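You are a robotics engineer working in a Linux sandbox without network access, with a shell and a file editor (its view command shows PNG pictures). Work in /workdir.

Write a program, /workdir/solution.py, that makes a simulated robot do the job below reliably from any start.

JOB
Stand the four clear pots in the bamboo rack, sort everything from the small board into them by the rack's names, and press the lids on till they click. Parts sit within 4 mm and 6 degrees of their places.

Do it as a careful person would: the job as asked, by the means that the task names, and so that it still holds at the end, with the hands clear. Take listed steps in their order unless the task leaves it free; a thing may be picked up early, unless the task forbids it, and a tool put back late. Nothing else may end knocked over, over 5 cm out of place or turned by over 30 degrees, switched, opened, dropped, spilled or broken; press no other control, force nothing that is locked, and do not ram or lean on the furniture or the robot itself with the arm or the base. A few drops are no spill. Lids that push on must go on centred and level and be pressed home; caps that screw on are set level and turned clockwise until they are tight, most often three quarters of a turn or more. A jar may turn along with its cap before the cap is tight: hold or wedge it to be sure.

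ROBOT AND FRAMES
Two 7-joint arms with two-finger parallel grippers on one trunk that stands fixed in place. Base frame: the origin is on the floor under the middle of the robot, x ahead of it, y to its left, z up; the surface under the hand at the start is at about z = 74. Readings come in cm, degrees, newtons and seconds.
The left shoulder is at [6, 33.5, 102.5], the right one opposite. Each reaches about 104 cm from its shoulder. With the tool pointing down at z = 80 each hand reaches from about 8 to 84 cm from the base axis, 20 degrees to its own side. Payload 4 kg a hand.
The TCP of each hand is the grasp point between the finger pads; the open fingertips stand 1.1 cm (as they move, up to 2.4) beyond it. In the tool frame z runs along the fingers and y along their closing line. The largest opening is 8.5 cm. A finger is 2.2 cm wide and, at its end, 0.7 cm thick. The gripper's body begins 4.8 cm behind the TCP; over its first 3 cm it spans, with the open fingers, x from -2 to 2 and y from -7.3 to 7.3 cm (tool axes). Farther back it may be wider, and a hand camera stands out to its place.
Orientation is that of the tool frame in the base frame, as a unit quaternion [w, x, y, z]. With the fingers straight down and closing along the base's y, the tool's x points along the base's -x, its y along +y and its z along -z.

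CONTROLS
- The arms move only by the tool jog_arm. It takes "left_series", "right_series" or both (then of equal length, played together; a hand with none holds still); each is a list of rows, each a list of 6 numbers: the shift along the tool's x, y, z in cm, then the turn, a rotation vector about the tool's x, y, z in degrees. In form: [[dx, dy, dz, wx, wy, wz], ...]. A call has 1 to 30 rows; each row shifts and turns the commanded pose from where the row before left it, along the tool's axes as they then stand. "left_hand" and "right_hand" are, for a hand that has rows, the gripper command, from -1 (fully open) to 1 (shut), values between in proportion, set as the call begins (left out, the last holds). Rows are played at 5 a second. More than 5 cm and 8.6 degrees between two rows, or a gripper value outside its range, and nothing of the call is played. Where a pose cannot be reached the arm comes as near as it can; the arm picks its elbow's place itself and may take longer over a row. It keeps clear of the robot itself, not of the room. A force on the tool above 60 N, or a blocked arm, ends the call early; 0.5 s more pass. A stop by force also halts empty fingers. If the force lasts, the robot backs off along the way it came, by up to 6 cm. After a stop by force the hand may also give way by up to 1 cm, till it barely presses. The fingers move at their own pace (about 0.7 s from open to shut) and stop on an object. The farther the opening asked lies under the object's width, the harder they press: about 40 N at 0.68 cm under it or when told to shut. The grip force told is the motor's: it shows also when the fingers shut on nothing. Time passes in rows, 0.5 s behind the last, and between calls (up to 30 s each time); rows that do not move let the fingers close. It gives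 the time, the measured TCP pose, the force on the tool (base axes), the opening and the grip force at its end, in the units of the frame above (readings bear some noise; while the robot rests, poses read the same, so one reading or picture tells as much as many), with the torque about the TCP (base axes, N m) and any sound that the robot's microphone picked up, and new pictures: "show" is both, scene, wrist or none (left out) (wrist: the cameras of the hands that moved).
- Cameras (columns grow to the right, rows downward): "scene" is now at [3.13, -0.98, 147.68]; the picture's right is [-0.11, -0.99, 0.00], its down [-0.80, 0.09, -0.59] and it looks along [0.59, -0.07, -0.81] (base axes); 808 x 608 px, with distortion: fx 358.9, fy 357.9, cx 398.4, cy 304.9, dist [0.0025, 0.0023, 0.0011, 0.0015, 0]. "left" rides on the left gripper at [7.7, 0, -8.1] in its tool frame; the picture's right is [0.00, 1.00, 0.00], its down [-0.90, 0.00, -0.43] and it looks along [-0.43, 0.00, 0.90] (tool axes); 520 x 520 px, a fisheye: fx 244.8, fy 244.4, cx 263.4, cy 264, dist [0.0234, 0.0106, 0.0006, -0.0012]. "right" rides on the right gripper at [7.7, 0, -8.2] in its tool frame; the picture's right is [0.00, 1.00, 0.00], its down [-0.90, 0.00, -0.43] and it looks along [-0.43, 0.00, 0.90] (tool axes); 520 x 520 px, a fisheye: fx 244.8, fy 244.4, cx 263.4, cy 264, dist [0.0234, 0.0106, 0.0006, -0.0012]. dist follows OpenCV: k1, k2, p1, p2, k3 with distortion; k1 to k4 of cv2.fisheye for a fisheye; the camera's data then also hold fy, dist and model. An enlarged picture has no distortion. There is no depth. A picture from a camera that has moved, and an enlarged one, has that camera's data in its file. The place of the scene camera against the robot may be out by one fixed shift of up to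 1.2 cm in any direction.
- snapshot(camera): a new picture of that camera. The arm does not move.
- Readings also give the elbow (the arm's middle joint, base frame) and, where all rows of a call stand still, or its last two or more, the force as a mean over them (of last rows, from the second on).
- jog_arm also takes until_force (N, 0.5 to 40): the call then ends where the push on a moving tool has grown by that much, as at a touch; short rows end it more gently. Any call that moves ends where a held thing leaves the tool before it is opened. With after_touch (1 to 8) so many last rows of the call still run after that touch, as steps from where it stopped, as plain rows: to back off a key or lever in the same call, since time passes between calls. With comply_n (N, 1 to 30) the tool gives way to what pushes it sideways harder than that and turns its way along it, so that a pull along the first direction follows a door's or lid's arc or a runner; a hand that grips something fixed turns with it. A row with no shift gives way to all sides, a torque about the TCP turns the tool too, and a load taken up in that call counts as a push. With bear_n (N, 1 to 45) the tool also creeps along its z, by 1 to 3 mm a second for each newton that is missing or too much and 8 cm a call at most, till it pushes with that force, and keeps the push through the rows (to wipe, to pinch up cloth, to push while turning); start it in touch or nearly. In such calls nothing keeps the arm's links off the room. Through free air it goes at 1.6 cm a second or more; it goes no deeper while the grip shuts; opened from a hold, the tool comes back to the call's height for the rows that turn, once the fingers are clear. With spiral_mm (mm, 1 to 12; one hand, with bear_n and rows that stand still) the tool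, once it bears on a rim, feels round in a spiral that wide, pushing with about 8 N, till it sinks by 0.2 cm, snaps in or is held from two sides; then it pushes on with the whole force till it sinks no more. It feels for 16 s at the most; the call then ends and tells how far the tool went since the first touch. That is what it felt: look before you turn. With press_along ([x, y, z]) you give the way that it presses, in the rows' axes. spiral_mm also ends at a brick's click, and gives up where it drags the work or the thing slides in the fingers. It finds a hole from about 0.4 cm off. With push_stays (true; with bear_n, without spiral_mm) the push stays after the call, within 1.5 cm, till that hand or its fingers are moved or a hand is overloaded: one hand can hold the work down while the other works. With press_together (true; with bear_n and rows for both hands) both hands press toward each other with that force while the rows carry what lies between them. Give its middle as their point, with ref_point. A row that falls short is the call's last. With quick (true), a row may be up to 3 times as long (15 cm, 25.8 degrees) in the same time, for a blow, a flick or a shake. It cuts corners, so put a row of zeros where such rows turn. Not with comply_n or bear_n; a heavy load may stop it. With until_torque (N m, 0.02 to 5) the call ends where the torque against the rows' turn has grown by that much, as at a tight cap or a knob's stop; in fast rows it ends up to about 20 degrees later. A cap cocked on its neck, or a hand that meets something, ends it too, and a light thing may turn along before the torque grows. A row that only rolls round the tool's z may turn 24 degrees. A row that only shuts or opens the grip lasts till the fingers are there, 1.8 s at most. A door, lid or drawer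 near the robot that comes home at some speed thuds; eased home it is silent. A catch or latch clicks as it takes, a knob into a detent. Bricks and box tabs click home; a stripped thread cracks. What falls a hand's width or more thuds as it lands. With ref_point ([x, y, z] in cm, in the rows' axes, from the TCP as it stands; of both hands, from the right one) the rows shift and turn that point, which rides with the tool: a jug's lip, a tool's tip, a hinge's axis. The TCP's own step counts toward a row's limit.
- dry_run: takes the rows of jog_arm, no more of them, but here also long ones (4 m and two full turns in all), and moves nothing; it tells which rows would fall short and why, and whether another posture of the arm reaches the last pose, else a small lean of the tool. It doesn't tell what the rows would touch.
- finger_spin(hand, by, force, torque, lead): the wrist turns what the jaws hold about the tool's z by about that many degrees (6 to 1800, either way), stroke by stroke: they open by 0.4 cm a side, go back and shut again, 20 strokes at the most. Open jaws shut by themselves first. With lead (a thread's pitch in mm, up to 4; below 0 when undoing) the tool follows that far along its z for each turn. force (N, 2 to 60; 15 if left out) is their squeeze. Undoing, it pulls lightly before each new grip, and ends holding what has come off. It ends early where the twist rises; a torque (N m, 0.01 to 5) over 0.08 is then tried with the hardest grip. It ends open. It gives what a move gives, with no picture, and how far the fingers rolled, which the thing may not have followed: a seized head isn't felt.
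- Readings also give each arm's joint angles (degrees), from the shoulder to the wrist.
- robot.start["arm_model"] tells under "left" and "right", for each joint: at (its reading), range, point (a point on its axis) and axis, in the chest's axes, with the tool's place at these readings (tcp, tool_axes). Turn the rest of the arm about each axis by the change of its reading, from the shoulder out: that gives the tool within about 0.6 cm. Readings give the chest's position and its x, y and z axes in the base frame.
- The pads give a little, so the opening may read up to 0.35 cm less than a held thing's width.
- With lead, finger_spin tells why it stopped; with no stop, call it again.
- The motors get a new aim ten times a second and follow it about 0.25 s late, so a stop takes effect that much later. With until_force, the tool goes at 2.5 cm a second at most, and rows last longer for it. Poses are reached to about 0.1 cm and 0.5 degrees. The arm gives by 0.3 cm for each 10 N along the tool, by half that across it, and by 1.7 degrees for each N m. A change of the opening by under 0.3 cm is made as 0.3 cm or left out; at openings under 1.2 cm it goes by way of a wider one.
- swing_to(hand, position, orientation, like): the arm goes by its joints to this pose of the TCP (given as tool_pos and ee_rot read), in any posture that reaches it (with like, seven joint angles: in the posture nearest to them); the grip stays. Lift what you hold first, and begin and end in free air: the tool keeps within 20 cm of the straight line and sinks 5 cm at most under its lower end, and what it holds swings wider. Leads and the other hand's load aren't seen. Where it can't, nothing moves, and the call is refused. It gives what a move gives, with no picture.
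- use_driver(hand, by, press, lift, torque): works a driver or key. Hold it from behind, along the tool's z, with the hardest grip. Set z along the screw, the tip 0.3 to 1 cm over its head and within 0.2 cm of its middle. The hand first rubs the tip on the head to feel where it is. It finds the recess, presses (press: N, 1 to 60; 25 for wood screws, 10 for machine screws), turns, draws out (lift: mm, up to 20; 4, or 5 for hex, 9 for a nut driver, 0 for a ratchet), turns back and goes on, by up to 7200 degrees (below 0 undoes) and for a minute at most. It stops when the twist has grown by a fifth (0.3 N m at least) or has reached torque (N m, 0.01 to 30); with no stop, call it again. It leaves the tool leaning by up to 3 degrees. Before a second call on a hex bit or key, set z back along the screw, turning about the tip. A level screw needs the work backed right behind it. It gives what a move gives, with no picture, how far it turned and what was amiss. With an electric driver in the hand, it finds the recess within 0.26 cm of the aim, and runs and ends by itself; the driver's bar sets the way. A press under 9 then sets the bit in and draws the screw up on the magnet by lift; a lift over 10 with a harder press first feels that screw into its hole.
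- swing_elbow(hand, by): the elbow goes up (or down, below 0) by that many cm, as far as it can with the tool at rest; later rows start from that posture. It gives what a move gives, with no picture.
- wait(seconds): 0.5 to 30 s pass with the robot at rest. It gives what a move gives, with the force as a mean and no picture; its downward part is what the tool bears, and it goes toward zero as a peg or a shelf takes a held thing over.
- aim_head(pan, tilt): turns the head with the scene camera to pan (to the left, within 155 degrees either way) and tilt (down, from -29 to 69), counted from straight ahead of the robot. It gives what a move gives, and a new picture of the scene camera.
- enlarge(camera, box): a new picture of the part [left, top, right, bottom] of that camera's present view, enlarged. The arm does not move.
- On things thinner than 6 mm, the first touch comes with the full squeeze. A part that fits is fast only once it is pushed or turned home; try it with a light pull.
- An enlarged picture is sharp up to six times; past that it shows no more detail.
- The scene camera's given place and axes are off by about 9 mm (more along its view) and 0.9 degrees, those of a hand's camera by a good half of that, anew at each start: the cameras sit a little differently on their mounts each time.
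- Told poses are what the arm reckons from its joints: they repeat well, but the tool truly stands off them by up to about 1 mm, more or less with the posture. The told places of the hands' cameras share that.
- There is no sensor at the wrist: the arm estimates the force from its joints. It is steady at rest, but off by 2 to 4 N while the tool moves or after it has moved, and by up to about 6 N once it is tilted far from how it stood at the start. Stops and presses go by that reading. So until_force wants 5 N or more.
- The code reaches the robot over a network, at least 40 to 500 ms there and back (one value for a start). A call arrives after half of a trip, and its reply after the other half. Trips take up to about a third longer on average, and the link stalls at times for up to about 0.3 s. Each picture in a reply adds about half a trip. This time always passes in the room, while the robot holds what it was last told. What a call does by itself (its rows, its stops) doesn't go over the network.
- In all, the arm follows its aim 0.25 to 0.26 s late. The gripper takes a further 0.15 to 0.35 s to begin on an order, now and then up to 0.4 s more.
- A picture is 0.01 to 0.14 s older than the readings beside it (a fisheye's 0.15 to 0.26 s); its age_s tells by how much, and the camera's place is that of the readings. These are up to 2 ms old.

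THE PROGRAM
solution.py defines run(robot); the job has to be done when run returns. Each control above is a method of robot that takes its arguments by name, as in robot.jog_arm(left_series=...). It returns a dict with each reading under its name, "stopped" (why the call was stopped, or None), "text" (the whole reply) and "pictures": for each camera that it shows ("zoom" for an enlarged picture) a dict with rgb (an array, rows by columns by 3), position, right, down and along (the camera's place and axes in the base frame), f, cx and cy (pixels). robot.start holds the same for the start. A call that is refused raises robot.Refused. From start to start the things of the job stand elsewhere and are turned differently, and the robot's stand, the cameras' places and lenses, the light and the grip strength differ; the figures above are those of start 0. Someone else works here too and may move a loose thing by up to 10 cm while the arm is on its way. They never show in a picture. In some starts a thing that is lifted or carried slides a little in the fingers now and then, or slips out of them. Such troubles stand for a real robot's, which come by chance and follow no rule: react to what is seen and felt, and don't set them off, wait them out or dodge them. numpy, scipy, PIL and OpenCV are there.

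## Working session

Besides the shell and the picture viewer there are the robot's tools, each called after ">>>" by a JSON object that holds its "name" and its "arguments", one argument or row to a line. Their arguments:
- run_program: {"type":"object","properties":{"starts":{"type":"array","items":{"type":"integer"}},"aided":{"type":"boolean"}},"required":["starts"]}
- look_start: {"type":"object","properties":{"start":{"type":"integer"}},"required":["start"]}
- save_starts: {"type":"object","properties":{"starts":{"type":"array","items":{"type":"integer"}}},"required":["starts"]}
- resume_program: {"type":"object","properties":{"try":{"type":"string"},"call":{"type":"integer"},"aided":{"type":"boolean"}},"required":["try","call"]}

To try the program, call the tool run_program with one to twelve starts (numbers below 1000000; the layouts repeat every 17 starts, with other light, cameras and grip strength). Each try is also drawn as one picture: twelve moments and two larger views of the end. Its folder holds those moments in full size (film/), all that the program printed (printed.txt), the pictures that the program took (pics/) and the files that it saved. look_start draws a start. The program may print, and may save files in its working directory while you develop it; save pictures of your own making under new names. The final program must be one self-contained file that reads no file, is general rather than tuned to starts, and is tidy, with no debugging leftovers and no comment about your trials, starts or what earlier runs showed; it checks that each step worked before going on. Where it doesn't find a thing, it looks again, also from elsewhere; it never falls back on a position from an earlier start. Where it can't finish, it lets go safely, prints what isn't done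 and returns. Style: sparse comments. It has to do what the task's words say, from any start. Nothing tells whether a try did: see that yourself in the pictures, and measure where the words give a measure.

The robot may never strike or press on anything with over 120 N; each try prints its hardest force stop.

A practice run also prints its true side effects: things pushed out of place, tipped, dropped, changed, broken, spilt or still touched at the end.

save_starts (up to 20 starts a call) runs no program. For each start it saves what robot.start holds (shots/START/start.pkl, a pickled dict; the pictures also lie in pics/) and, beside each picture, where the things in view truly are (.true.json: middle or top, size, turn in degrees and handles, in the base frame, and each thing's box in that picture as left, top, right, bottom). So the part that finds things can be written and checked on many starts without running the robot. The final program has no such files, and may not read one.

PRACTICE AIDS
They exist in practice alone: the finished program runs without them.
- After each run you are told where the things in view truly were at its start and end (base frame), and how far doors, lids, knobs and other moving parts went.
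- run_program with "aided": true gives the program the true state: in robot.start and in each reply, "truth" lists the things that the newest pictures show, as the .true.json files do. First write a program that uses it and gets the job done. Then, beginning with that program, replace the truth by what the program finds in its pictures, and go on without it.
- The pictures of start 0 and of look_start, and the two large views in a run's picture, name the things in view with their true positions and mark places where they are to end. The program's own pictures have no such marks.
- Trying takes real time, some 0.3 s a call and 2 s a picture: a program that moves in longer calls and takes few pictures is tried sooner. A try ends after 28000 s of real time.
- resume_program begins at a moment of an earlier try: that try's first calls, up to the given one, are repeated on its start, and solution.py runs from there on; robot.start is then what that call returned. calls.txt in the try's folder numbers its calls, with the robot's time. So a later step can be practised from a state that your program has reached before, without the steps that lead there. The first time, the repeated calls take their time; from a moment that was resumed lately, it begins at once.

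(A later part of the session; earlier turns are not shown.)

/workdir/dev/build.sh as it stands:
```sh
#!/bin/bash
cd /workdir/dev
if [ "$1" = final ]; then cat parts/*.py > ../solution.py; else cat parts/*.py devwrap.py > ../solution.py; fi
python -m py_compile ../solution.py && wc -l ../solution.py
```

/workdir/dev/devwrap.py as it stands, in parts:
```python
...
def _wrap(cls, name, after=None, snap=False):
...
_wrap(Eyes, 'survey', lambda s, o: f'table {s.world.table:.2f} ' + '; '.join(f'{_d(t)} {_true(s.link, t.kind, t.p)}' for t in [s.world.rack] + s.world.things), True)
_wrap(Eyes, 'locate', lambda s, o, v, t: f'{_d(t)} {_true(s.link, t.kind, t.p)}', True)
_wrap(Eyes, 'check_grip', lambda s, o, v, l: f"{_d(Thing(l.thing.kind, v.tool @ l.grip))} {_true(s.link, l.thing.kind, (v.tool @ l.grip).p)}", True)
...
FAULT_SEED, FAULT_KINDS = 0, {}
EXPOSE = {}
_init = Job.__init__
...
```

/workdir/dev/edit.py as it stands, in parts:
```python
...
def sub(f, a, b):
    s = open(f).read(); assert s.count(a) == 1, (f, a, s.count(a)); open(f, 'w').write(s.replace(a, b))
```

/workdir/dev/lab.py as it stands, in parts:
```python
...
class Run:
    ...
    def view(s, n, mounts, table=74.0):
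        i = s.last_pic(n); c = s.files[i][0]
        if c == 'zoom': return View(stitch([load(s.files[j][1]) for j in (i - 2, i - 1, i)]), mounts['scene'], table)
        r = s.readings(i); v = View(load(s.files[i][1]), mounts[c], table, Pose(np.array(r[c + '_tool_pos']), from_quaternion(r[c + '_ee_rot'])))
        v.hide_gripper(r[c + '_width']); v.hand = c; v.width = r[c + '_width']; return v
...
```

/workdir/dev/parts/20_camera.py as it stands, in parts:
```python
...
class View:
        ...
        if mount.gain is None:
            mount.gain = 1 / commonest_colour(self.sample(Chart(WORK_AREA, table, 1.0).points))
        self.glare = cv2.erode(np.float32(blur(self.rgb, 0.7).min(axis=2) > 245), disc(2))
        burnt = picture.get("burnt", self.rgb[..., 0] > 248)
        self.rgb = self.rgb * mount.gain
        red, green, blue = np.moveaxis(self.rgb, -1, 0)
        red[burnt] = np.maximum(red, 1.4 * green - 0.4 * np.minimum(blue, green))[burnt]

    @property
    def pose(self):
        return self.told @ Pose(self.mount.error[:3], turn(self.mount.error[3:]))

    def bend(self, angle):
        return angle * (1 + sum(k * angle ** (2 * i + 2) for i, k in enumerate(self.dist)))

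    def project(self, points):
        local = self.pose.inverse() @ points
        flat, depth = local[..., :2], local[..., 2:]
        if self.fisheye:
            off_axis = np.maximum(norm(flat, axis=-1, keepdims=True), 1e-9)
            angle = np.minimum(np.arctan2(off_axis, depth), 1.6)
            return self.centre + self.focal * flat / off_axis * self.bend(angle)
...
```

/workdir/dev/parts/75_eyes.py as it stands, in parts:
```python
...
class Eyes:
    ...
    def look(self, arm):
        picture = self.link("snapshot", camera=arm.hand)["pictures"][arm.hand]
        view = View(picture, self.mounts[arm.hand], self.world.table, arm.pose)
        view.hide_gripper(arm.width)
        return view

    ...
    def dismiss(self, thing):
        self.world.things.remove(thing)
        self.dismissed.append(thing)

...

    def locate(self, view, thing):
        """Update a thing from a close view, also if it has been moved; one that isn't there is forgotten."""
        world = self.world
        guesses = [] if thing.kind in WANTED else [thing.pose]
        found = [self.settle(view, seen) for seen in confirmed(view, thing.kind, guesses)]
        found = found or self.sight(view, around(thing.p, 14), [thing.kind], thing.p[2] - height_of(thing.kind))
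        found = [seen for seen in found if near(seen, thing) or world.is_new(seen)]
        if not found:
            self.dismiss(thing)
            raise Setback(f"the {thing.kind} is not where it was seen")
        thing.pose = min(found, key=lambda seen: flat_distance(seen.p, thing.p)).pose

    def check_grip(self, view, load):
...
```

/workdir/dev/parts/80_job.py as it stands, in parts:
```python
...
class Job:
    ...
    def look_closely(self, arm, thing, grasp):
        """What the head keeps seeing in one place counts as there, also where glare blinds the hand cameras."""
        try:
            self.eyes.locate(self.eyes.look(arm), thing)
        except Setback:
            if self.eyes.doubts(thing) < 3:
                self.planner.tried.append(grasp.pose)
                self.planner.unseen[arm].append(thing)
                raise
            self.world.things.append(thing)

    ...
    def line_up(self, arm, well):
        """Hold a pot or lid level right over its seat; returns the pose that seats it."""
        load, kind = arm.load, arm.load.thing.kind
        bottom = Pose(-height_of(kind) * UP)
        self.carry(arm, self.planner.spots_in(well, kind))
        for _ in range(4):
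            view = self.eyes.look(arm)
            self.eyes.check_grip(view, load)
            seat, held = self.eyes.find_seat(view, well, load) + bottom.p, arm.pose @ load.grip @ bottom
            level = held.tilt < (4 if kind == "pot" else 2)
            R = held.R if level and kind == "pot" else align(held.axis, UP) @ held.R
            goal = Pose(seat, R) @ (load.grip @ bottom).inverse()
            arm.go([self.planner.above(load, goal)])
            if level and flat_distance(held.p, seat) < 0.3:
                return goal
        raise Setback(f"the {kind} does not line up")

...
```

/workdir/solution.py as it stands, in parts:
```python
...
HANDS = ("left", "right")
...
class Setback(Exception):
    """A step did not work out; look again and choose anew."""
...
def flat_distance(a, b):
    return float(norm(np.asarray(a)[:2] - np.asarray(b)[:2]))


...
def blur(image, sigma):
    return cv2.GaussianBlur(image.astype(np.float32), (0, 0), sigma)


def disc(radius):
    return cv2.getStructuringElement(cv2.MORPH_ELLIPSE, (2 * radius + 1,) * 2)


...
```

>>> {"name": "run_program", "arguments": {
  "starts": [201,205,207],
  "aided": true
}}

```text
start 201: the program ran to its end; ended at 1098 s after 489 calls; force stops 0; side effects: none; picture: runs/046_start201/film.png
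truly, at the start (base frame, cm): bamboo prep rack middle [62.1, -11.3, 75.0], turned -88.0 degrees; prep pot middle [48.5, 6.0, 76.7], turned -90.0 degrees; prep pot middle [47.3, -6.2, 76.7], turned -82.0 degrees; prep pot middle [48.5, -18.2, 76.7], turned -90.0 degrees; prep pot middle [47.6, -32.7, 76.7], turned -85.0 degrees; small peeled onion middle [73.8, 4.4, 75.6], turned -141.0 degrees; small peeled onion middle [49.2, 37.2, 75.6], turned -9.0 degrees; small peeled onion middle [75.2, 12.1, 75.6], turned 19.0 degrees; small jalapeno middle [63.8, 26.0, 76.4], turned 80.0 degrees; small jalapeno middle [62.8, 17.5, 76.4], turned 42.0 degrees; thyme bunch middle [62.9, 37.3, 74.9], turned 23.0 degrees; scallion bunch middle [47.0, 15.9, 76.4], turned -159.0 degrees; prep pot lid middle [52.7, -47.3, 75.6], turned -174.0 degrees; prep pot lid middle [67.2, -44.9, 75.6], turned 66.0 degrees; prep pot lid middle [86.8, -38.3, 75.6], turned 116.0 degrees; prep pot lid middle [82.0, 24.7, 75.6], turned -141.0 degrees
truly, at the end (base frame, cm): bamboo prep rack middle [62.1, -11.4, 75.0], turned -89.0 degrees; prep pot middle [62.9, 3.9, 77.3], turned -39.0 degrees; prep pot middle [63.3, -6.3, 77.3], turned -90.0 degrees; prep pot middle [63.5, -16.4, 77.3], turned -55.0 degrees; prep pot middle [63.5, -26.8, 77.3], turned -71.0 degrees; small peeled onion middle [73.8, 4.4, 75.6], turned -141.0 degrees; small peeled onion middle [49.2, 37.2, 75.6], turned -9.0 degrees; small peeled onion middle [75.2, 12.1, 75.6], turned 19.0 degrees; small jalapeno middle [63.0, -4.9, 76.0], turned -30.0 degrees; small jalapeno middle [63.3, -7.0, 75.8], turned -3.0 degrees; thyme bunch middle [64.0, -16.7, 75.9], turned 89.0 degrees; scallion bunch middle [47.0, 15.9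, 76.4], turned -159.0 degrees; prep pot lid middle [52.7, -47.3, 75.6], turned -174.0 degrees; prep pot lid middle [63.5, -16.4, 81.1], turned 75.0 degrees; prep pot lid middle [63.3, -6.3, 81.1], turned -177.0 degrees; prep pot lid middle [82.0, 24.7, 75.6], turned -141.0 degrees
truly, parts that move: white pizza box right lid wing turns from 90 (shut) to 0 (open) degrees: 0 at the start, 0 to 0 on the way, 0 at the end; white pizza box lid flap turns from 90 (shut) to 0 (open) degrees: 0 at the start, 0 to 0 on the way, 0 at the end; white pizza box lid turns from 90 (shut) to 0 (open) degrees: 0 at the start, 0 to 0 on the way, 0 at the end; white pizza box right back ear turns from 90 (shut) to 0 (open) degrees: 0 at the start, 0 to 0 on the way, 0 at the end
Setback: the pot is not where it was seen.
Setback: the pot is not where it was seen.
Setback: the pot is not where it was seen.
Setback: the pot is not where it was seen.
Setback: the pot is not where it was seen.
Setback: the pot is not where it was seen.
Setback: the pot is not where it was seen.
Setback: the onion is not where it was seen.
Setback: the onion is not where it was seen.
Setback: the onion is not where it was seen.
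Setback: the onion is not where it was seen.
Setback: the onion is not where it was seen.
Setback: the onion is not where it was seen.
Setback: the scallion is not where it was seen.
Setback: the scallion is not where it was seen.
Setback: no further scallion is in sight.
Setback: there is no way to take the scallion.
Setback: no further scallion is in sight.
Setback: no further scallion is in sight.
Not done: sorting the onion, sorting the scallion, the lid for onion, the lid for scallion.
calls 489 t=1096.9 real 1218s cpu 305s

start 205: the program ran to its end; ended at 963 s after 422 calls; force stops 0; side effects: none; picture: runs/046_start205/film.png
truly, at the start (base frame, cm): bamboo prep rack middle [65.5, -5.8, 75.0], turned -90.0 degrees; prep pot middle [50.8, 9.6, 76.7], turned -91.0 degrees; prep pot middle [50.8, -2.2, 76.7], turned -94.0 degrees; prep pot middle [48.7, -14.0, 76.7], turned -89.0 degrees; prep pot middle [47.0, -26.3, 76.7], turned -96.0 degrees; small peeled onion middle [63.7, 43.2, 75.6], turned 97.0 degrees; small peeled onion middle [68.1, 28.3, 75.6], turned 58.0 degrees; small peeled onion middle [75.3, 20.8, 75.6], turned -78.0 degrees; small jalapeno middle [54.6, 42.9, 75.0], turned -39.0 degrees; small jalapeno middle [55.4, 23.4, 76.4], turned 37.0 degrees; thyme bunch middle [68.0, 36.3, 74.9], turned 23.0 degrees; scallion bunch middle [48.7, 23.5, 76.4], turned -128.0 degrees; prep pot lid middle [48.2, -39.7, 75.6], turned -117.0 degrees; prep pot lid middle [63.1, -40.3, 75.6], turned -97.0 degrees; prep pot lid middle [85.9, -38.1, 75.6], turned 98.0 degrees; prep pot lid middle [88.5, 30.1, 75.6], turned 171.0 degrees
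truly, at the end (base frame, cm): bamboo prep rack middle [65.5, -5.8, 75.0], turned -90.0 degrees; prep pot middle [66.7, 9.4, 77.3], turned -57.0 degrees; prep pot middle [66.8, -0.6, 77.3], turned -115.0 degrees; prep pot middle [66.5, -10.8, 77.3], turned -120.0 degrees; prep pot middle [66.7, -21.0, 77.3], turned -105.0 degrees; small peeled onion middle [63.7, 43.2, 75.6], turned 97.0 degrees; small peeled onion middle [68.2, 7.9, 76.6], turned 18.0 degrees; small peeled onion middle [75.3, 20.8, 75.6], turned -78.0 degrees; small jalapeno middle [67.6, -2.5, 77.5], turned -178.0 degrees; small jalapeno middle [66.9, -0.7, 75.7], turned 95.0 degrees; thyme bunch middle [66.5, -11.0, 75.9], turned 95.0 degrees; scallion bunch middle [47.8, 23.1, 76.4], turned -126.0 degrees; prep pot lid middle [66.5, -10.8, 81.1], turned -47.0 degrees; prep pot lid middle [63.1, -40.3, 75.6], turned -97.0 degrees; prep pot lid middle [66.8, -0.6, 81.1], turned 179.0 degrees; prep pot lid middle [88.5, 30.1, 75.6], turned 171.0 degrees
Setback: the onion is not where it was seen.
Setback: the onion is not where it was seen.
Setback: the onion does not show in its pot.
Setback: the onion has to be tried afresh.
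Setback: the onion is not where it was seen.
Setback: the onion is not where it was seen.
Setback: no further onion is in sight.
Setback: the scallion is not where it was seen.
Setback: the scallion is not where it was seen.
Setback: the scallion is not where it was seen.
Setback: no further scallion is in sight.
Setback: no further scallion is in sight.
Setback: no further scallion is in sight.
Not done: sorting the onion, sorting the scallion, the lid for onion, the lid for scallion.
calls 422 t=962.2 real 1077s cpu 264s

start 207: the program ran to its end; ended at 1128 s after 508 calls; force stops 0; side effects: none; picture: runs/046_start207/film.png
truly, at the start (base frame, cm): bamboo prep rack middle [66.7, -5.9, 75.0], turned -92.0 degrees; prep pot middle [47.8, 12.9, 76.7], turned -100.0 degrees; prep pot middle [50.1, -0.7, 76.7], turned -164.0 degrees; prep pot middle [49.4, -14.3, 76.7], turned -87.0 degrees; prep pot middle [49.1, -26.0, 76.7], turned -88.0 degrees; small peeled onion middle [52.4, 43.1, 75.6], turned 109.0 degrees; small peeled onion middle [75.8, 36.8, 75.6], turned -18.0 degrees; small peeled onion middle [67.8, 27.1, 75.6], turned 135.0 degrees; small jalapeno middle [44.4, 39.0, 76.4], turned -95.0 degrees; small jalapeno middle [55.5, 26.9, 76.4], turned 43.0 degrees; thyme bunch middle [68.2, 36.2, 74.9], turned -79.0 degrees; scallion bunch middle [46.2, 28.1, 76.4], turned 54.0 degrees; prep pot lid middle [47.0, -39.7, 75.6], turned 126.0 degrees; prep pot lid middle [65.1, -39.3, 75.6], turned -88.0 degrees; prep pot lid middle [84.6, -33.6, 75.6], turned -95.0 degrees; prep pot lid middle [81.9, 25.6, 75.6], turned 130.0 degrees
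truly, at the end (base frame, cm): bamboo prep rack middle [66.9, -5.9, 75.0], turned -92.0 degrees; prep pot middle [68.7, 9.3, 77.3], turned -113.0 degrees; prep pot middle [68.3, -0.8, 77.3], turned -154.0 degrees; prep pot middle [67.9, -11.0, 77.3], turned -42.0 degrees; prep pot middle [67.6, -21.3, 77.3], turned -54.0 degrees; small peeled onion middle [52.4, 43.1, 75.6], turned 109.0 degrees; small peeled onion middle [75.8, 36.8, 75.6], turned -18.0 degrees; small peeled onion middle [70.8, 10.0, 76.6], turned -16.0 degrees; small jalapeno middle [66.6, -1.9, 76.1], turned -53.0 degrees; small jalapeno middle [69.4, -0.8, 76.0], turned 63.0 degrees; thyme bunch middle [68.3, -11.3, 75.9], turned -90.0 degrees; scallion bunch middle [46.2, 28.1, 76.4], turned 54.0 degrees; prep pot lid middle [47.0, -39.7, 75.6], turned 126.0 degrees; prep pot lid middle [67.9, -11.0, 81.1], turned -8.0 degrees; prep pot lid middle [68.3, -0.8, 81.1], turned -44.0 degrees; prep pot lid middle [81.9, 25.6, 75.6], turned 130.0 degrees
Setback: the pot is not where it was seen.
Setback: the pot is not where it was seen.
Setback: the pot is not where it was seen.
Setback: the pot is not where it was seen.
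Setback: the pot is not where it was seen.
Setback: the pot is not where it was seen.
Setback: the pot is not where it was seen.
Setback: the onion is not where it was seen.
Setback: the onion is not where it was seen.
Setback: the onion is not where it was seen.
Setback: the onion is not where it was seen.
Setback: the onion is not where it was seen.
Setback: no further onion is in sight.
Setback: the scallion is not where it was seen.
Setback: the scallion is not where it was seen.
Setback: no further scallion is in sight.
Setback: there is no way to take the scallion.
Setback: no further scallion is in sight.
Setback: no further scallion is in sight.
Not done: sorting the onion, sorting the scallion, the lid for onion, the lid for scallion.
calls 508 t=1126.8 real 1233s cpu 306s
```

```bash
cd /workdir/dev; cp final_033.py ../solution.py; cat > t50.py <<'EOF'
from lab import *
def share(f,k=1):
    rgb=np.clip(cv2.imread(f).astype(np.float32)*k,0,255)
    return cv2.erode(np.float32(blur(rgb,0.7).min(axis=2)>245),disc(2)).mean()
rows=[]
for d in sorted(glob.glob('/workdir/runs/03[03]_start*'))+glob.glob('/workdir/runs/019_start2[567]'):
    for c in HANDS:
        s=[share(f) for f in sorted(glob.glob(f'{d}/pics/*_{c}.png'))[::2]]
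        rows.append((max(s),np.median(s),min(s),os.path.basename(d),c))
for r in sorted(rows)[::-1][:8]: print('%.3f %.3f %.3f %s %s'%r)
for d in sorted(glob.glob('/workdir/runs/046*')):
    for c in HANDS:
        s=[share(f,2.4) for f in sorted(glob.glob(f'{d}/pics/*_{c}.png'))]
        print(os.path.basename(d),c,np.percentile(s,[0,10,50,100]))
EOF
python t50.py
```

```text
0.338 0.208 0.120 033_start76 right
0.056 0.019 0.001 019_start26 right
0.052 0.002 0.000 030_start73 left
0.032 0.003 0.000 019_start25 left
0.018 0.002 0.000 019_start27 right
0.011 0.001 0.000 030_start70 right
0.008 0.002 0.000 030_start73 right
0.007 0.001 0.000 033_start85 right
046_start201 left [0.21 0.28 0.35 0.45]
046_start201 right [0.2  0.23 0.31 0.44]
046_start205 left [0.24 0.27 0.31 0.46]
046_start205 right [0.06 0.15 0.23 0.34]
046_start207 left [0.04 0.15 0.26 0.42]
046_start207 right [0.19 0.24 0.31 0.46]
```

```bash
cd /workdir/dev; cp parts_033/70_plan.py parts_033/80_job.py parts/; python - <<'EOF'
from edit import *
sub('20_camera.py', '''    def bend(self, angle):
''', '''    @property
    def dazzled(self):
        return self.glare.mean() > 0.08

    def bend(self, angle):
''')
sub('75_eyes.py', '''    def locate(self, view, thing):
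''', '''    def locate(self, view, thing, must_show=True):
''')
sub('75_eyes.py', '''        if not found:
            self.dismiss(thing)
            raise Setback(f"the {thing.kind} is not where it was seen")
        thing.pose = min(found, key=lambda seen: flat_distance(seen.p, thing.p)).pose
''', '''        if found:
            thing.pose = min(found, key=lambda seen: flat_distance(seen.p, thing.p)).pose
        elif must_show:
            self.dismiss(thing)
            raise Setback(f"the {thing.kind} is not where it was seen")
''')
sub('80_job.py', '''                try:
                    self.eyes.locate(self.eyes.look(arm), thing)
''', '''                view = self.eyes.look(arm)
                try:
                    # Glare can hide a thing from a hand's camera; then the head's sighting stands.
                    self.eyes.locate(view, thing, must_show=not view.dazzled)
''')
s=open('devwrap.py').read()
s=s.replace("_wrap(Eyes, 'locate', lambda s, o, v, t:","_wrap(Eyes, 'locate', lambda s, o, v, t, *_:")
open('devwrap.py','w').write(s)
EOF
diff -r parts_033 parts; ./build.sh; sed -i 's/^EXPOSE = {}/EXPOSE = {"left": 2.3, "right": 2.3}/' ../solution.py; awk 'length>120' parts/*.py
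```

```text
diff -r parts_033/20_camera.py parts/20_camera.py
29a30
>         self.glare = cv2.erode(np.float32(blur(self.rgb, 0.7).min(axis=2) > 245), disc(2))
38a40,43
>     @property
>     def dazzled(self):
>         return self.glare.mean() > 0.08
> 
60a66,68
> 
>     def washes_out(self, points):
>         return self.lookup(self.glare, self.project(points)) > 0.99
diff -r parts_033/30_fit.py parts/30_fit.py
71c71,72
<             parts.append((local, across, contrast(rgb, look) * shown, shown[:, len(self.offsets) // 2]))
---
>             telling = shown[:, len(self.offsets) // 2] & ~view.washes_out(points)
>             parts.append((local, across, contrast(rgb, look) * shown, telling))
diff -r parts_033/75_eyes.py parts/75_eyes.py
59c59,60
<         trusted, doubtful = ([thing for thing in found if self.doubts(thing) == count] for count in (0, 1))
---
>         trusted = [thing for thing in found if not self.doubts(thing)]
>         doubtful = [thing for thing in found if self.doubts(thing) < 2 or thing.kind not in WANTED]
91,93c92,98
<         seen = fit(view, self.world.filled_rack(), sliding(0.3, 0.6))
<         if seen.support < SURE["rack"] * min(1, 4 * seen.shown):
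<             self.seek_rack()
---
>         """Update the rack from a close view, or with the head's camera where that view is unclear."""
>         world = self.world
>         seen, seats = fit(view, world.filled_rack(), sliding(0.3, 0.6)), [world.seat(well) for well in WELLS]
>         if seen.support >= SURE["rack"] * min(1, 4 * seen.shown):
>             return world.move_rack(seen.pose)
>         self.seek_rack()
>         if any(flat_distance(seat, world.seat(well)) > 0.4 for well, seat in enumerate(seats)):
95d99
<         self.world.move_rack(seen.pose)
97c101
<     def locate(self, view, thing):
---
>     def locate(self, view, thing, must_show=True):
104c108,110
<         if not found:
---
>         if found:
>             thing.pose = min(found, key=lambda seen: flat_distance(seen.p, thing.p)).pose
>         elif must_show:
107d112
<         thing.pose = min(found, key=lambda seen: flat_distance(seen.p, thing.p)).pose
diff -r parts_033/80_job.py parts/80_job.py
162a163
>                 view = self.eyes.look(arm)
164c165,166
<                     self.eyes.locate(self.eyes.look(arm), thing)
---
>                     # Glare can hide a thing from a hand's camera; then the head's sighting stands.
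>                     self.eyes.locate(view, thing, must_show=not view.dazzled)
1889 ../solution.pyTraceback (most recent call last):
  File "<stdin>", line 29, in <module>
FileNotFoundError: [Errno 2] No such file or directory: 'devwrap.py'
```

>>> {"name": "run_program", "arguments": {
  "starts": [201,205,207,208],
  "aided": true
}}

```text
start 201: the program ran to its end; ended at 721 s after 304 calls; force stops 0; side effects: none; picture: runs/047_start201/film.png
truly, at the start (base frame, cm): bamboo prep rack middle [62.1, -11.3, 75.0], turned -88.0 degrees; prep pot middle [48.5, 6.0, 76.7], turned -90.0 degrees; prep pot middle [47.3, -6.2, 76.7], turned -82.0 degrees; prep pot middle [48.5, -18.2, 76.7], turned -90.0 degrees; prep pot middle [47.6, -32.7, 76.7], turned -85.0 degrees; small peeled onion middle [73.8, 4.4, 75.6], turned -141.0 degrees; small peeled onion middle [49.2, 37.2, 75.6], turned -9.0 degrees; small peeled onion middle [75.2, 12.1, 75.6], turned 19.0 degrees; small jalapeno middle [63.8, 26.0, 76.4], turned 80.0 degrees; small jalapeno middle [62.8, 17.5, 76.4], turned 42.0 degrees; thyme bunch middle [62.9, 37.3, 74.9], turned 23.0 degrees; scallion bunch middle [47.0, 15.9, 76.4], turned -159.0 degrees; prep pot lid middle [52.7, -47.3, 75.6], turned -174.0 degrees; prep pot lid middle [67.2, -44.9, 75.6], turned 66.0 degrees; prep pot lid middle [86.8, -38.3, 75.6], turned 116.0 degrees; prep pot lid middle [82.0, 24.7, 75.6], turned -141.0 degrees
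truly, at the end (base frame, cm): bamboo prep rack middle [62.3, -11.3, 75.0], turned -88.0 degrees; prep pot middle [63.1, 4.0, 77.3], turned -51.0 degrees; prep pot middle [63.4, -6.2, 77.3], turned -122.0 degrees; prep pot middle [63.7, -16.3, 77.3], turned -90.0 degrees; prep pot middle [63.9, -26.5, 77.3], turned -97.0 degrees; small peeled onion middle [61.3, 2.6, 76.6], turned -97.0 degrees; small jalapeno middle [63.0, -7.1, 76.0], turned 68.0 degrees; small jalapeno middle [64.5, -5.8, 76.0], turned 76.0 degrees; thyme bunch middle [64.1, -16.3, 75.9], turned 89.0 degrees; scallion bunch middle [64.1, -26.3, 76.0], turned -149.0 degrees; prep pot lid middle [63.9, -26.5, 81.1], turned -174.0 degrees; prep pot lid middle [63.7, -16.3, 81.1], turned 74.0 degrees; prep pot lid middle [63.4, -6.2, 81.1], turned -175.0 degrees; prep pot lid middle [63.1, 4.0, 81.1], turned 148.0 degrees; white pizza box right lid wing middle [49.2, 53.2, 74.1], turned to 0.0 degrees (shut 90.0, open 0.0); white pizza box lid flap middle [59.8, 42.4, 74.1], turned to 0.0 degrees (shut 90.0, open 0.0)
truly, parts that move: white pizza box right lid wing turns from 90 (shut) to 0 (open) degrees: 0 at the start, 0 to 0 on the way, 0 at the end; white pizza box lid flap turns from 90 (shut) to 0 (open) degrees: 0 at the start, 0 to 0 on the way, 0 at the end
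Setback: the fingers met something on their way to the pot.
Setback: the onion does not show in its pot.
Setback: the onion has to be tried afresh.
Setback: the scallion does not show in its pot.
Setback: the scallion has to be tried afresh.
The pots stand in the rack, filled and closed.
calls 304 t=719.6 real 858s cpu 189s

start 205: the program ran to its end; ended at 707 s after 293 calls; force stops 0; side effects: none; picture: runs/047_start205/film.png
truly, at the start (base frame, cm): bamboo prep rack middle [65.5, -5.8, 75.0], turned -90.0 degrees; prep pot middle [50.8, 9.6, 76.7], turned -91.0 degrees; prep pot middle [50.8, -2.2, 76.7], turned -94.0 degrees; prep pot middle [48.7, -14.0, 76.7], turned -89.0 degrees; prep pot middle [47.0, -26.3, 76.7], turned -96.0 degrees; small peeled onion middle [63.7, 43.2, 75.6], turned 97.0 degrees; small peeled onion middle [68.1, 28.3, 75.6], turned 58.0 degrees; small peeled onion middle [75.3, 20.8, 75.6], turned -78.0 degrees; small jalapeno middle [54.6, 42.9, 75.0], turned -39.0 degrees; small jalapeno middle [55.4, 23.4, 76.4], turned 37.0 degrees; thyme bunch middle [68.0, 36.3, 74.9], turned 23.0 degrees; scallion bunch middle [48.7, 23.5, 76.4], turned -128.0 degrees; prep pot lid middle [48.2, -39.7, 75.6], turned -117.0 degrees; prep pot lid middle [63.1, -40.3, 75.6], turned -97.0 degrees; prep pot lid middle [85.9, -38.1, 75.6], turned 98.0 degrees; prep pot lid middle [88.5, 30.1, 75.6], turned 171.0 degrees
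truly, at the end (base frame, cm): bamboo prep rack middle [65.6, -5.7, 75.0], turned -90.0 degrees; prep pot middle [66.8, 9.5, 77.3], turned -60.0 degrees; prep pot middle [66.8, -0.7, 77.3], turned -113.0 degrees; prep pot middle [66.6, -10.7, 77.3], turned -118.0 degrees; prep pot middle [66.7, -21.0, 77.3], turned -106.0 degrees; small peeled onion middle [65.2, 9.2, 76.6], turned 39.0 degrees; small peeled onion middle [68.2, 7.7, 76.6], turned 27.0 degrees; small jalapeno middle [65.9, -1.4, 76.1], turned -82.0 degrees; small jalapeno middle [68.3, -0.4, 76.0], turned 72.0 degrees; thyme bunch middle [67.4, -10.6, 75.9], turned -46.0 degrees; scallion bunch middle [67.0, -21.2, 76.0], turned -136.0 degrees; prep pot lid middle [66.6, -10.7, 81.1], turned -48.0 degrees; prep pot lid middle [66.7, -21.0, 81.1], turned -146.0 degrees; prep pot lid middle [66.8, -0.7, 81.1], turned 179.0 degrees; prep pot lid middle [66.8, 9.5, 81.1], turned 101.0 degrees; white pizza box lid flap middle [59.8, 47.4, 74.1], turned to 0.0 degrees (shut 90.0, open 0.0)
truly, parts that move: white pizza box lid flap turns from 90 (shut) to 0 (open) degrees: 0 at the start, 0 to 0 on the way, 0 at the end; white pizza box right lid wing turns from 90 (shut) to 0 (open) degrees: 0 at the start, 0 to 0 on the way, 0 at the end
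Setback: the onion does not show in its pot.
Setback: the onion has to be tried afresh.
Setback: the fingers met something on their way to the scallion.
The pots stand in the rack, filled and closed.
calls 293 t=705.5 real 846s cpu 190s

start 207: the program ran to its end; ended at 615 s after 280 calls; force stops 0; side effects: none; picture: runs/047_start207/film.png
truly, at the start (base frame, cm): bamboo prep rack middle [66.7, -5.9, 75.0], turned -92.0 degrees; prep pot middle [47.8, 12.9, 76.7], turned -100.0 degrees; prep pot middle [50.1, -0.7, 76.7], turned -164.0 degrees; prep pot middle [49.4, -14.3, 76.7], turned -87.0 degrees; prep pot middle [49.1, -26.0, 76.7], turned -88.0 degrees; small peeled onion middle [52.4, 43.1, 75.6], turned 109.0 degrees; small peeled onion middle [75.8, 36.8, 75.6], turned -18.0 degrees; small peeled onion middle [67.8, 27.1, 75.6], turned 135.0 degrees; small jalapeno middle [44.4, 39.0, 76.4], turned -95.0 degrees; small jalapeno middle [55.5, 26.9, 76.4], turned 43.0 degrees; thyme bunch middle [68.2, 36.2, 74.9], turned -79.0 degrees; scallion bunch middle [46.2, 28.1, 76.4], turned 54.0 degrees; prep pot lid middle [47.0, -39.7, 75.6], turned 126.0 degrees; prep pot lid middle [65.1, -39.3, 75.6], turned -88.0 degrees; prep pot lid middle [84.6, -33.6, 75.6], turned -95.0 degrees; prep pot lid middle [81.9, 25.6, 75.6], turned 130.0 degrees
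truly, at the end (base frame, cm): bamboo prep rack middle [66.7, -5.9, 75.0], turned -92.0 degrees; prep pot middle [68.4, 9.3, 77.3], turned -80.0 degrees; prep pot middle [68.2, -0.8, 77.3], turned 179.0 degrees; prep pot middle [67.8, -11.0, 77.3], turned -117.0 degrees; prep pot middle [67.5, -21.2, 77.3], turned -99.0 degrees; small peeled onion middle [66.2, 10.1, 76.7], turned 32.0 degrees; small peeled onion middle [68.5, 7.2, 76.6], turned 30.0 degrees; small jalapeno middle [67.7, -1.3, 76.1], turned -116.0 degrees; small jalapeno middle [69.8, -1.8, 76.0], turned 19.0 degrees; thyme bunch middle [67.4, -10.4, 76.0], turned -96.0 degrees; scallion bunch middle [67.7, -21.8, 76.0], turned 43.0 degrees; prep pot lid middle [67.5, -21.2, 81.1], turned 76.0 degrees; prep pot lid middle [67.8, -11.0, 81.1], turned -8.0 degrees; prep pot lid middle [68.2, -0.8, 81.1], turned -44.0 degrees; prep pot lid middle [68.4, 9.3, 81.1], turned 70.0 degrees; white pizza box lid flap middle [59.8, 47.4, 74.1], turned to 0.0 degrees (shut 90.0, open 0.0)
truly, parts that move: white pizza box lid flap turns from 90 (shut) to 0 (open) degrees: 0 at the start, 0 to 0 on the way, 0 at the end; white pizza box right lid wing turns from 90 (shut) to 0 (open) degrees: 0 at the start, 0 to 0 on the way, 0 at the end
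The pots stand in the rack, filled and closed.
calls 280 t=613.7 real 742s cpu 145s

start 208: the program ran to its end; ended at 721 s after 294 calls; force stops 0; side effects: none; picture: runs/047_start208/film.png
truly, at the start (base frame, cm): bamboo prep rack middle [55.3, -15.8, 75.0], turned -102.0 degrees; prep pot middle [38.2, 1.2, 76.7], turned -91.0 degrees; prep pot middle [37.3, -10.1, 76.7], turned -84.0 degrees; prep pot middle [37.8, -22.1, 76.7], turned -87.0 degrees; prep pot middle [37.3, -38.5, 76.7], turned -85.0 degrees; small peeled onion middle [54.1, 30.4, 75.6], turned 85.0 degrees; small peeled onion middle [70.0, 23.1, 75.6], turned -110.0 degrees; small peeled onion middle [61.9, 24.2, 75.6], turned 171.0 degrees; small jalapeno middle [53.0, 18.0, 76.4], turned -33.0 degrees; small jalapeno middle [44.0, 10.5, 76.4], turned 87.0 degrees; thyme bunch middle [36.0, 26.2, 76.3], turned 114.0 degrees; scallion bunch middle [33.1, 11.6, 75.2], turned -112.0 degrees; prep pot lid middle [38.8, -52.5, 75.6], turned 75.0 degrees; prep pot lid middle [51.5, -45.8, 75.6], turned -87.0 degrees; prep pot lid middle [64.7, -48.6, 75.6], turned -170.0 degrees; prep pot lid middle [74.0, 13.4, 75.6], turned 174.0 degrees
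truly, at the end (base frame, cm): bamboo prep rack middle [55.3, -15.8, 75.0], turned -102.0 degrees; prep pot middle [59.6, -0.9, 77.3], turned -122.0 degrees; prep pot middle [57.5, -10.9, 77.3], turned -93.0 degrees; prep pot middle [55.3, -20.9, 77.3], turned -96.0 degrees; prep pot middle [53.2, -30.9, 77.3], turned -85.0 degrees; small peeled onion middle [57.9, -0.2, 76.6], turned 166.0 degrees; small peeled onion middle [59.8, -3.0, 76.6], turned -62.0 degrees; small jalapeno middle [58.4, -10.4, 76.0], turned 52.0 degrees; small jalapeno middle [56.1, -10.8, 76.0], turned 64.0 degrees; thyme bunch middle [54.8, -20.9, 75.9], turned 29.0 degrees; scallion bunch middle [53.3, -31.1, 76.2], turned -146.0 degrees; prep pot lid middle [53.2, -30.9, 81.1], turned 75.0 degrees; prep pot lid middle [57.5, -10.9, 81.1], turned -117.0 degrees; prep pot lid middle [55.3, -20.9, 81.1], turned -179.0 degrees; prep pot lid middle [59.6, -0.9, 81.1], turned 124.0 degrees; white pizza box lid middle [49.8, 48.5, 74.1], turned to 0.0 degrees (shut 90.0, open 0.0)
truly, parts that move: white pizza box lid turns from 90 (shut) to 0 (open) degrees: 0 at the start, 0 to 0 on the way, 0 at the end; white pizza box lid flap turns from 90 (shut) to 0 (open) degrees: 0 at the start, 0 to 0 on the way, 0 at the end
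The pots stand in the rack, filled and closed.
calls 294 t=720.0 real 865s cpu 210s
```

```bash
cd /workdir/dev; ./build.sh; sed -i 's/^EXPOSE = {}/EXPOSE = {"scene": 2.3}/' ../solution.py
```

```text
1889 ../solution.py
```

>>> {"name": "run_program", "arguments": {
  "starts": [203,204,209],
  "aided": true
}}

```text
start 203: the program ran to its end; ended at 116 s after 96 calls; force stops 0; side effects: none; picture: runs/048_start203/film.png
truly, at the start (base frame, cm): bamboo prep rack middle [63.0, -17.0, 75.0], turned -90.0 degrees; prep pot middle [46.6, -0.1, 76.7], turned -88.0 degrees; prep pot middle [48.2, -12.0, 76.7], turned -96.0 degrees; prep pot middle [48.4, -23.8, 76.7], turned -83.0 degrees; prep pot middle [49.9, -36.4, 76.7], turned 178.0 degrees; small peeled onion middle [46.3, 31.6, 75.6], turned -18.0 degrees; small peeled onion middle [68.9, 28.5, 75.6], turned -68.0 degrees; small peeled onion middle [75.9, 25.7, 75.6], turned 145.0 degrees; small jalapeno middle [41.1, 21.7, 75.0], turned 153.0 degrees; small jalapeno middle [62.2, 32.9, 75.0], turned 137.0 degrees; thyme bunch middle [74.5, 2.2, 74.9], turned 102.0 degrees; scallion bunch middle [42.9, 14.4, 75.9], turned -42.0 degrees; prep pot lid middle [47.6, -49.1, 75.6], turned 1.0 degrees; prep pot lid middle [59.3, -51.5, 75.6], turned -96.0 degrees; prep pot lid middle [75.4, -49.8, 75.6], turned -15.0 degrees; prep pot lid middle [74.2, 14.0, 75.6], turned 74.0 degrees
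truly, at the end (base frame, cm): bamboo prep rack middle [63.0, -17.0, 75.0], turned -90.0 degrees; prep pot middle [46.6, -0.1, 76.7], turned -88.0 degrees; prep pot middle [48.2, -12.0, 76.7], turned -96.0 degrees; prep pot middle [48.4, -23.8, 76.7], turned -83.0 degrees; prep pot middle [49.9, -36.4, 76.7], turned 178.0 degrees; small peeled onion middle [46.3, 31.6, 75.6], turned -18.0 degrees; small peeled onion middle [68.9, 28.5, 75.6], turned -68.0 degrees; small peeled onion middle [75.9, 25.7, 75.6], turned 145.0 degrees; small jalapeno middle [41.1, 21.7, 75.0], turned 153.0 degrees; small jalapeno middle [62.2, 32.9, 75.0], turned 137.0 degrees; thyme bunch middle [74.5, 2.2, 74.9], turned 102.0 degrees; scallion bunch middle [42.9, 14.4, 75.9], turned -42.0 degrees; prep pot lid middle [47.6, -49.1, 75.6], turned 1.0 degrees; prep pot lid middle [59.3, -51.5, 75.6], turned -96.0 degrees; prep pot lid middle [75.4, -49.8, 75.6], turned -15.0 degrees; prep pot lid middle [74.2, 14.0, 75.6], turned 74.0 degrees
Setback: the rack is not in sight.
Setback: the rack is not in sight.
Setback: the rack is not in sight.
Setback: the rack is not in sight.
Setback: the rack is not in sight.
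Setback: the rack is not in sight.
Not done: everything.
calls 96 t=114.3 real 131s cpu 25s

start 204: the program ran to its end; ended at 112 s after 96 calls; force stops 0; side effects: none; picture: runs/048_start204/film.png
truly, at the start (base frame, cm): bamboo prep rack middle [60.9, -12.9, 75.0], turned -80.0 degrees; prep pot middle [42.0, 6.4, 76.7], turned -80.0 degrees; prep pot middle [44.5, -7.8, 76.7], turned -178.0 degrees; prep pot middle [43.0, -19.6, 76.7], turned 93.0 degrees; prep pot middle [40.0, -31.6, 76.7], turned 3.0 degrees; small peeled onion middle [64.5, 30.3, 75.6], turned 104.0 degrees; small peeled onion middle [43.8, 37.2, 75.6], turned 28.0 degrees; small peeled onion middle [60.0, 9.9, 75.5], turned 70.0 degrees; small jalapeno middle [57.0, 35.8, 75.1], turned -157.0 degrees; small jalapeno middle [54.0, 22.7, 76.4], turned 123.0 degrees; thyme bunch middle [38.4, 29.8, 74.9], turned -142.0 degrees; scallion bunch middle [39.8, 19.2, 76.4], turned -26.0 degrees; prep pot lid middle [45.3, -45.3, 75.6], turned -107.0 degrees; prep pot lid middle [61.9, -44.3, 75.6], turned 74.0 degrees; prep pot lid middle [76.1, -45.3, 75.6], turned 167.0 degrees; prep pot lid middle [85.2, 21.9, 75.6], turned -103.0 degrees
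truly, at the end (base frame, cm): bamboo prep rack middle [60.9, -12.9, 75.0], turned -80.0 degrees; prep pot middle [42.0, 6.4, 76.7], turned -80.0 degrees; prep pot middle [44.5, -7.8, 76.7], turned -178.0 degrees; prep pot middle [43.0, -19.6, 76.7], turned 93.0 degrees; prep pot middle [40.0, -31.6, 76.7], turned 3.0 degrees; small peeled onion middle [64.5, 30.3, 75.6], turned 104.0 degrees; small peeled onion middle [43.8, 37.2, 75.6], turned 28.0 degrees; small peeled onion middle [60.0, 9.9, 75.5], turned 70.0 degrees; small jalapeno middle [57.0, 35.8, 75.1], turned -157.0 degrees; small jalapeno middle [54.0, 22.7, 76.4], turned 123.0 degrees; thyme bunch middle [38.4, 29.8, 74.9], turned -142.0 degrees; scallion bunch middle [39.8, 19.2, 76.4], turned -26.0 degrees; prep pot lid middle [45.3, -45.3, 75.6], turned -107.0 degrees; prep pot lid middle [61.9, -44.3, 75.6], turned 74.0 degrees; prep pot lid middle [76.1, -45.3, 75.6], turned 167.0 degrees; prep pot lid middle [85.2, 21.9, 75.6], turned -103.0 degrees
Setback: the rack is not in sight.
Setback: the rack is not in sight.
Setback: the rack is not in sight.
Setback: the rack is not in sight.
Setback: the rack is not in sight.
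Setback: the rack is not in sight.
Not done: everything.
calls 96 t=110.4 real 128s cpu 25s

start 209: the program ran to its end; ended at 106 s after 96 calls; force stops 0; side effects: none; picture: runs/048_start209/film.png
truly, at the start (base frame, cm): bamboo prep rack middle [58.0, -4.5, 75.0], turned -92.0 degrees; prep pot middle [41.9, 10.9, 76.7], turned -94.0 degrees; prep pot middle [42.1, -1.3, 76.7], turned -83.0 degrees; prep pot middle [42.5, -12.9, 76.7], turned -91.0 degrees; prep pot middle [40.3, -28.6, 76.7], turned 96.0 degrees; small peeled onion middle [78.3, 21.7, 75.6], turned -36.0 degrees; small peeled onion middle [68.9, 15.6, 75.6], turned -92.0 degrees; small peeled onion middle [56.4, 25.9, 77.0], turned 138.0 degrees; small jalapeno middle [60.5, 44.6, 75.0], turned -63.0 degrees; small jalapeno middle [46.6, 22.6, 76.4], turned 35.0 degrees; thyme bunch middle [35.5, 33.7, 74.9], turned 28.0 degrees; scallion bunch middle [36.5, 23.2, 75.8], turned -43.0 degrees; prep pot lid middle [41.7, -42.4, 75.6], turned -139.0 degrees; prep pot lid middle [55.9, -38.5, 75.6], turned 72.0 degrees; prep pot lid middle [71.2, -43.1, 75.6], turned -35.0 degrees; prep pot lid middle [77.5, 33.5, 75.6], turned 151.0 degrees
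truly, at the end (base frame, cm): bamboo prep rack middle [58.0, -4.5, 75.0], turned -92.0 degrees; prep pot middle [41.9, 10.9, 76.7], turned -94.0 degrees; prep pot middle [42.1, -1.3, 76.7], turned -83.0 degrees; prep pot middle [42.5, -12.9, 76.7], turned -91.0 degrees; prep pot middle [40.3, -28.6, 76.7], turned 96.0 degrees; small peeled onion middle [78.3, 21.7, 75.6], turned -36.0 degrees; small peeled onion middle [68.9, 15.6, 75.6], turned -92.0 degrees; small peeled onion middle [56.4, 25.9, 77.0], turned 138.0 degrees; small jalapeno middle [60.5, 44.6, 75.0], turned -63.0 degrees; small jalapeno middle [46.6, 22.6, 76.4], turned 35.0 degrees; thyme bunch middle [35.5, 33.7, 74.9], turned 28.0 degrees; scallion bunch middle [36.5, 23.2, 75.8], turned -43.0 degrees; prep pot lid middle [41.7, -42.4, 75.6], turned -139.0 degrees; prep pot lid middle [55.9, -38.5, 75.6], turned 72.0 degrees; prep pot lid middle [71.2, -43.1, 75.6], turned -35.0 degrees; prep pot lid middle [77.5, 33.5, 75.6], turned 151.0 degrees
Setback: the rack is not in sight.
Setback: the rack is not in sight.
Setback: the rack is not in sight.
Setback: the rack is not in sight.
Setback: the rack is not in sight.
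Setback: the rack is not in sight.
Not done: everything.
calls 96 t=104.1 real 124s cpu 25s
```

```bash
cd /workdir/dev; ./build.sh; sed -i 's/^EXPOSE = {}/EXPOSE = {"left": 0.43, "right": 0.43}/' ../solution.py
```

```text
1889 ../solution.py
```

>>> {"name": "run_program", "arguments": {
  "starts": [210,218],
  "aided": true
}}

```text
start 210: the program ran to its end; ended at 592 s after 273 calls; force stops 0; side effects: none; picture: runs/049_start210/film.png
truly, at the start (base frame, cm): bamboo prep rack middle [65.5, -12.8, 75.0], turned -95.0 degrees; prep pot middle [48.6, 5.1, 76.7], turned -82.0 degrees; prep pot middle [49.5, -7.3, 76.7], turned -93.0 degrees; prep pot middle [49.1, -18.9, 76.7], turned -91.0 degrees; prep pot middle [48.1, -30.6, 76.7], turned -91.0 degrees; small peeled onion middle [82.7, 21.3, 75.6], turned 123.0 degrees; small peeled onion middle [62.4, 13.8, 77.0], turned -53.0 degrees; small peeled onion middle [48.3, 26.5, 77.0], turned -2.0 degrees; small jalapeno middle [76.5, 31.5, 75.0], turned -94.0 degrees; small jalapeno middle [50.0, 37.0, 75.0], turned -123.0 degrees; thyme bunch middle [66.2, 36.8, 74.9], turned -24.0 degrees; scallion bunch middle [46.5, 19.5, 76.4], turned 103.0 degrees; prep pot lid middle [47.8, -42.8, 75.6], turned -83.0 degrees; prep pot lid middle [63.6, -45.4, 75.6], turned -67.0 degrees; prep pot lid middle [84.5, -41.9, 75.6], turned 123.0 degrees; prep pot lid middle [73.7, 21.6, 75.6], turned -84.0 degrees
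truly, at the end (base frame, cm): bamboo prep rack middle [65.6, -12.8, 75.0], turned -95.0 degrees; prep pot middle [68.3, 2.3, 77.3], turned -58.0 degrees; prep pot middle [67.3, -7.9, 77.3], turned -121.0 degrees; prep pot middle [66.3, -17.9, 77.3], turned -112.0 degrees; prep pot middle [65.4, -28.1, 77.3], turned -100.0 degrees; small peeled onion middle [66.3, 0.9, 76.6], turned -31.0 degrees; small jalapeno middle [68.9, -6.5, 75.8], turned -85.0 degrees; small jalapeno middle [67.0, -8.5, 76.0], turned -95.0 degrees; thyme bunch middle [66.6, -18.0, 75.9], turned -135.0 degrees; scallion bunch middle [65.8, -27.9, 76.0], turned 30.0 degrees; prep pot lid middle [66.3, -17.9, 81.1], turned -73.0 degrees; prep pot lid middle [65.4, -28.1, 81.1], turned -66.0 degrees; prep pot lid middle [67.3, -7.9, 81.1], turned -157.0 degrees; prep pot lid middle [68.3, 2.3, 81.1], turned -83.0 degrees; white pizza box right lid wing middle [49.2, 53.2, 74.1], turned to 0.0 degrees (shut 90.0, open 0.0); white pizza box lid flap middle [59.8, 42.4, 74.1], turned to 0.0 degrees (shut 90.0, open 0.0)
truly, parts that move: white pizza box right lid wing turns from 90 (shut) to 0 (open) degrees: 0 at the start, 0 to 0 on the way, 0 at the end; white pizza box lid flap turns from 90 (shut) to 0 (open) degrees: 0 at the start, 0 to 0 on the way, 0 at the end
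The pots stand in the rack, filled and closed.
calls 273 t=591.1 real 659s cpu 140s

start 218: the program ran to its end; ended at 624 s after 262 calls; force stops 0; side effects: none; picture: runs/049_start218/film.png
truly, at the start (base frame, cm): bamboo prep rack middle [62.1, -11.3, 75.0], turned -88.0 degrees; prep pot middle [48.5, 6.0, 76.7], turned -90.0 degrees; prep pot middle [47.3, -6.2, 76.7], turned -82.0 degrees; prep pot middle [48.5, -18.2, 76.7], turned -90.0 degrees; prep pot middle [47.6, -32.7, 76.7], turned -85.0 degrees; small peeled onion middle [73.8, 4.4, 75.6], turned -141.0 degrees; small peeled onion middle [49.2, 37.2, 75.6], turned -9.0 degrees; small peeled onion middle [75.2, 12.1, 75.6], turned 19.0 degrees; small jalapeno middle [63.8, 26.0, 76.4], turned 80.0 degrees; small jalapeno middle [62.8, 17.5, 76.4], turned 42.0 degrees; thyme bunch middle [62.9, 37.3, 74.9], turned 23.0 degrees; scallion bunch middle [47.0, 15.9, 76.4], turned -159.0 degrees; prep pot lid middle [52.7, -47.3, 75.6], turned -174.0 degrees; prep pot lid middle [67.2, -44.9, 75.6], turned 66.0 degrees; prep pot lid middle [86.8, -38.3, 75.6], turned 116.0 degrees; prep pot lid middle [82.0, 24.7, 75.6], turned -141.0 degrees
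truly, at the end (base frame, cm): bamboo prep rack middle [62.2, -11.3, 75.0], turned -88.0 degrees; prep pot middle [62.9, 3.9, 77.3], turned -69.0 degrees; prep pot middle [63.2, -6.2, 77.3], turned -122.0 degrees; prep pot middle [63.6, -16.2, 77.3], turned -88.0 degrees; prep pot middle [63.9, -26.5, 77.3], turned -95.0 degrees; small peeled onion middle [64.2, 2.1, 76.6], turned -69.0 degrees; small peeled onion middle [61.1, 2.8, 76.6], turned -61.0 degrees; small jalapeno middle [61.3, -6.2, 75.8], turned 50.0 degrees; small jalapeno middle [64.1, -7.1, 76.0], turned 8.0 degrees; thyme bunch middle [63.2, -15.7, 75.9], turned 87.0 degrees; scallion bunch middle [64.1, -26.1, 76.0], turned -149.0 degrees; prep pot lid middle [63.9, -26.5, 81.1], turned -173.0 degrees; prep pot lid middle [63.6, -16.2, 81.1], turned 75.0 degrees; prep pot lid middle [63.2, -6.2, 81.1], turned -175.0 degrees; prep pot lid middle [62.9, 3.9, 81.1], turned 148.0 degrees; white pizza box right lid wing middle [49.2, 53.2, 74.1], turned to 0.0 degrees (shut 90.0, open 0.0)
truly, parts that move: white pizza box right lid wing turns from 90 (shut) to 0 (open) degrees: 0 at the start, 0 to 0 on the way, 0 at the end; white pizza box lid flap turns from 90 (shut) to 0 (open) degrees: 0 at the start, 0 to 0 on the way, 0 at the end
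The pots stand in the rack, filled and closed.
calls 262 t=623.2 real 702s cpu 165s
```

```bash
cd /workdir/dev; ./build.sh final; cp ../solution.py final_050.py; md5sum ../solution.py; grep -nE "open\(|pickle|truth|EXPOSE|FAULT|note\(" ../solution.py; python -m pyflakes ../solution.py 2>&1 | head
```

```text
1783 ../solution.py
4ea24c8e7a5fc7bdf00973fbc66e7984  ../solution.py
python3.13: No module named pyflakes
```

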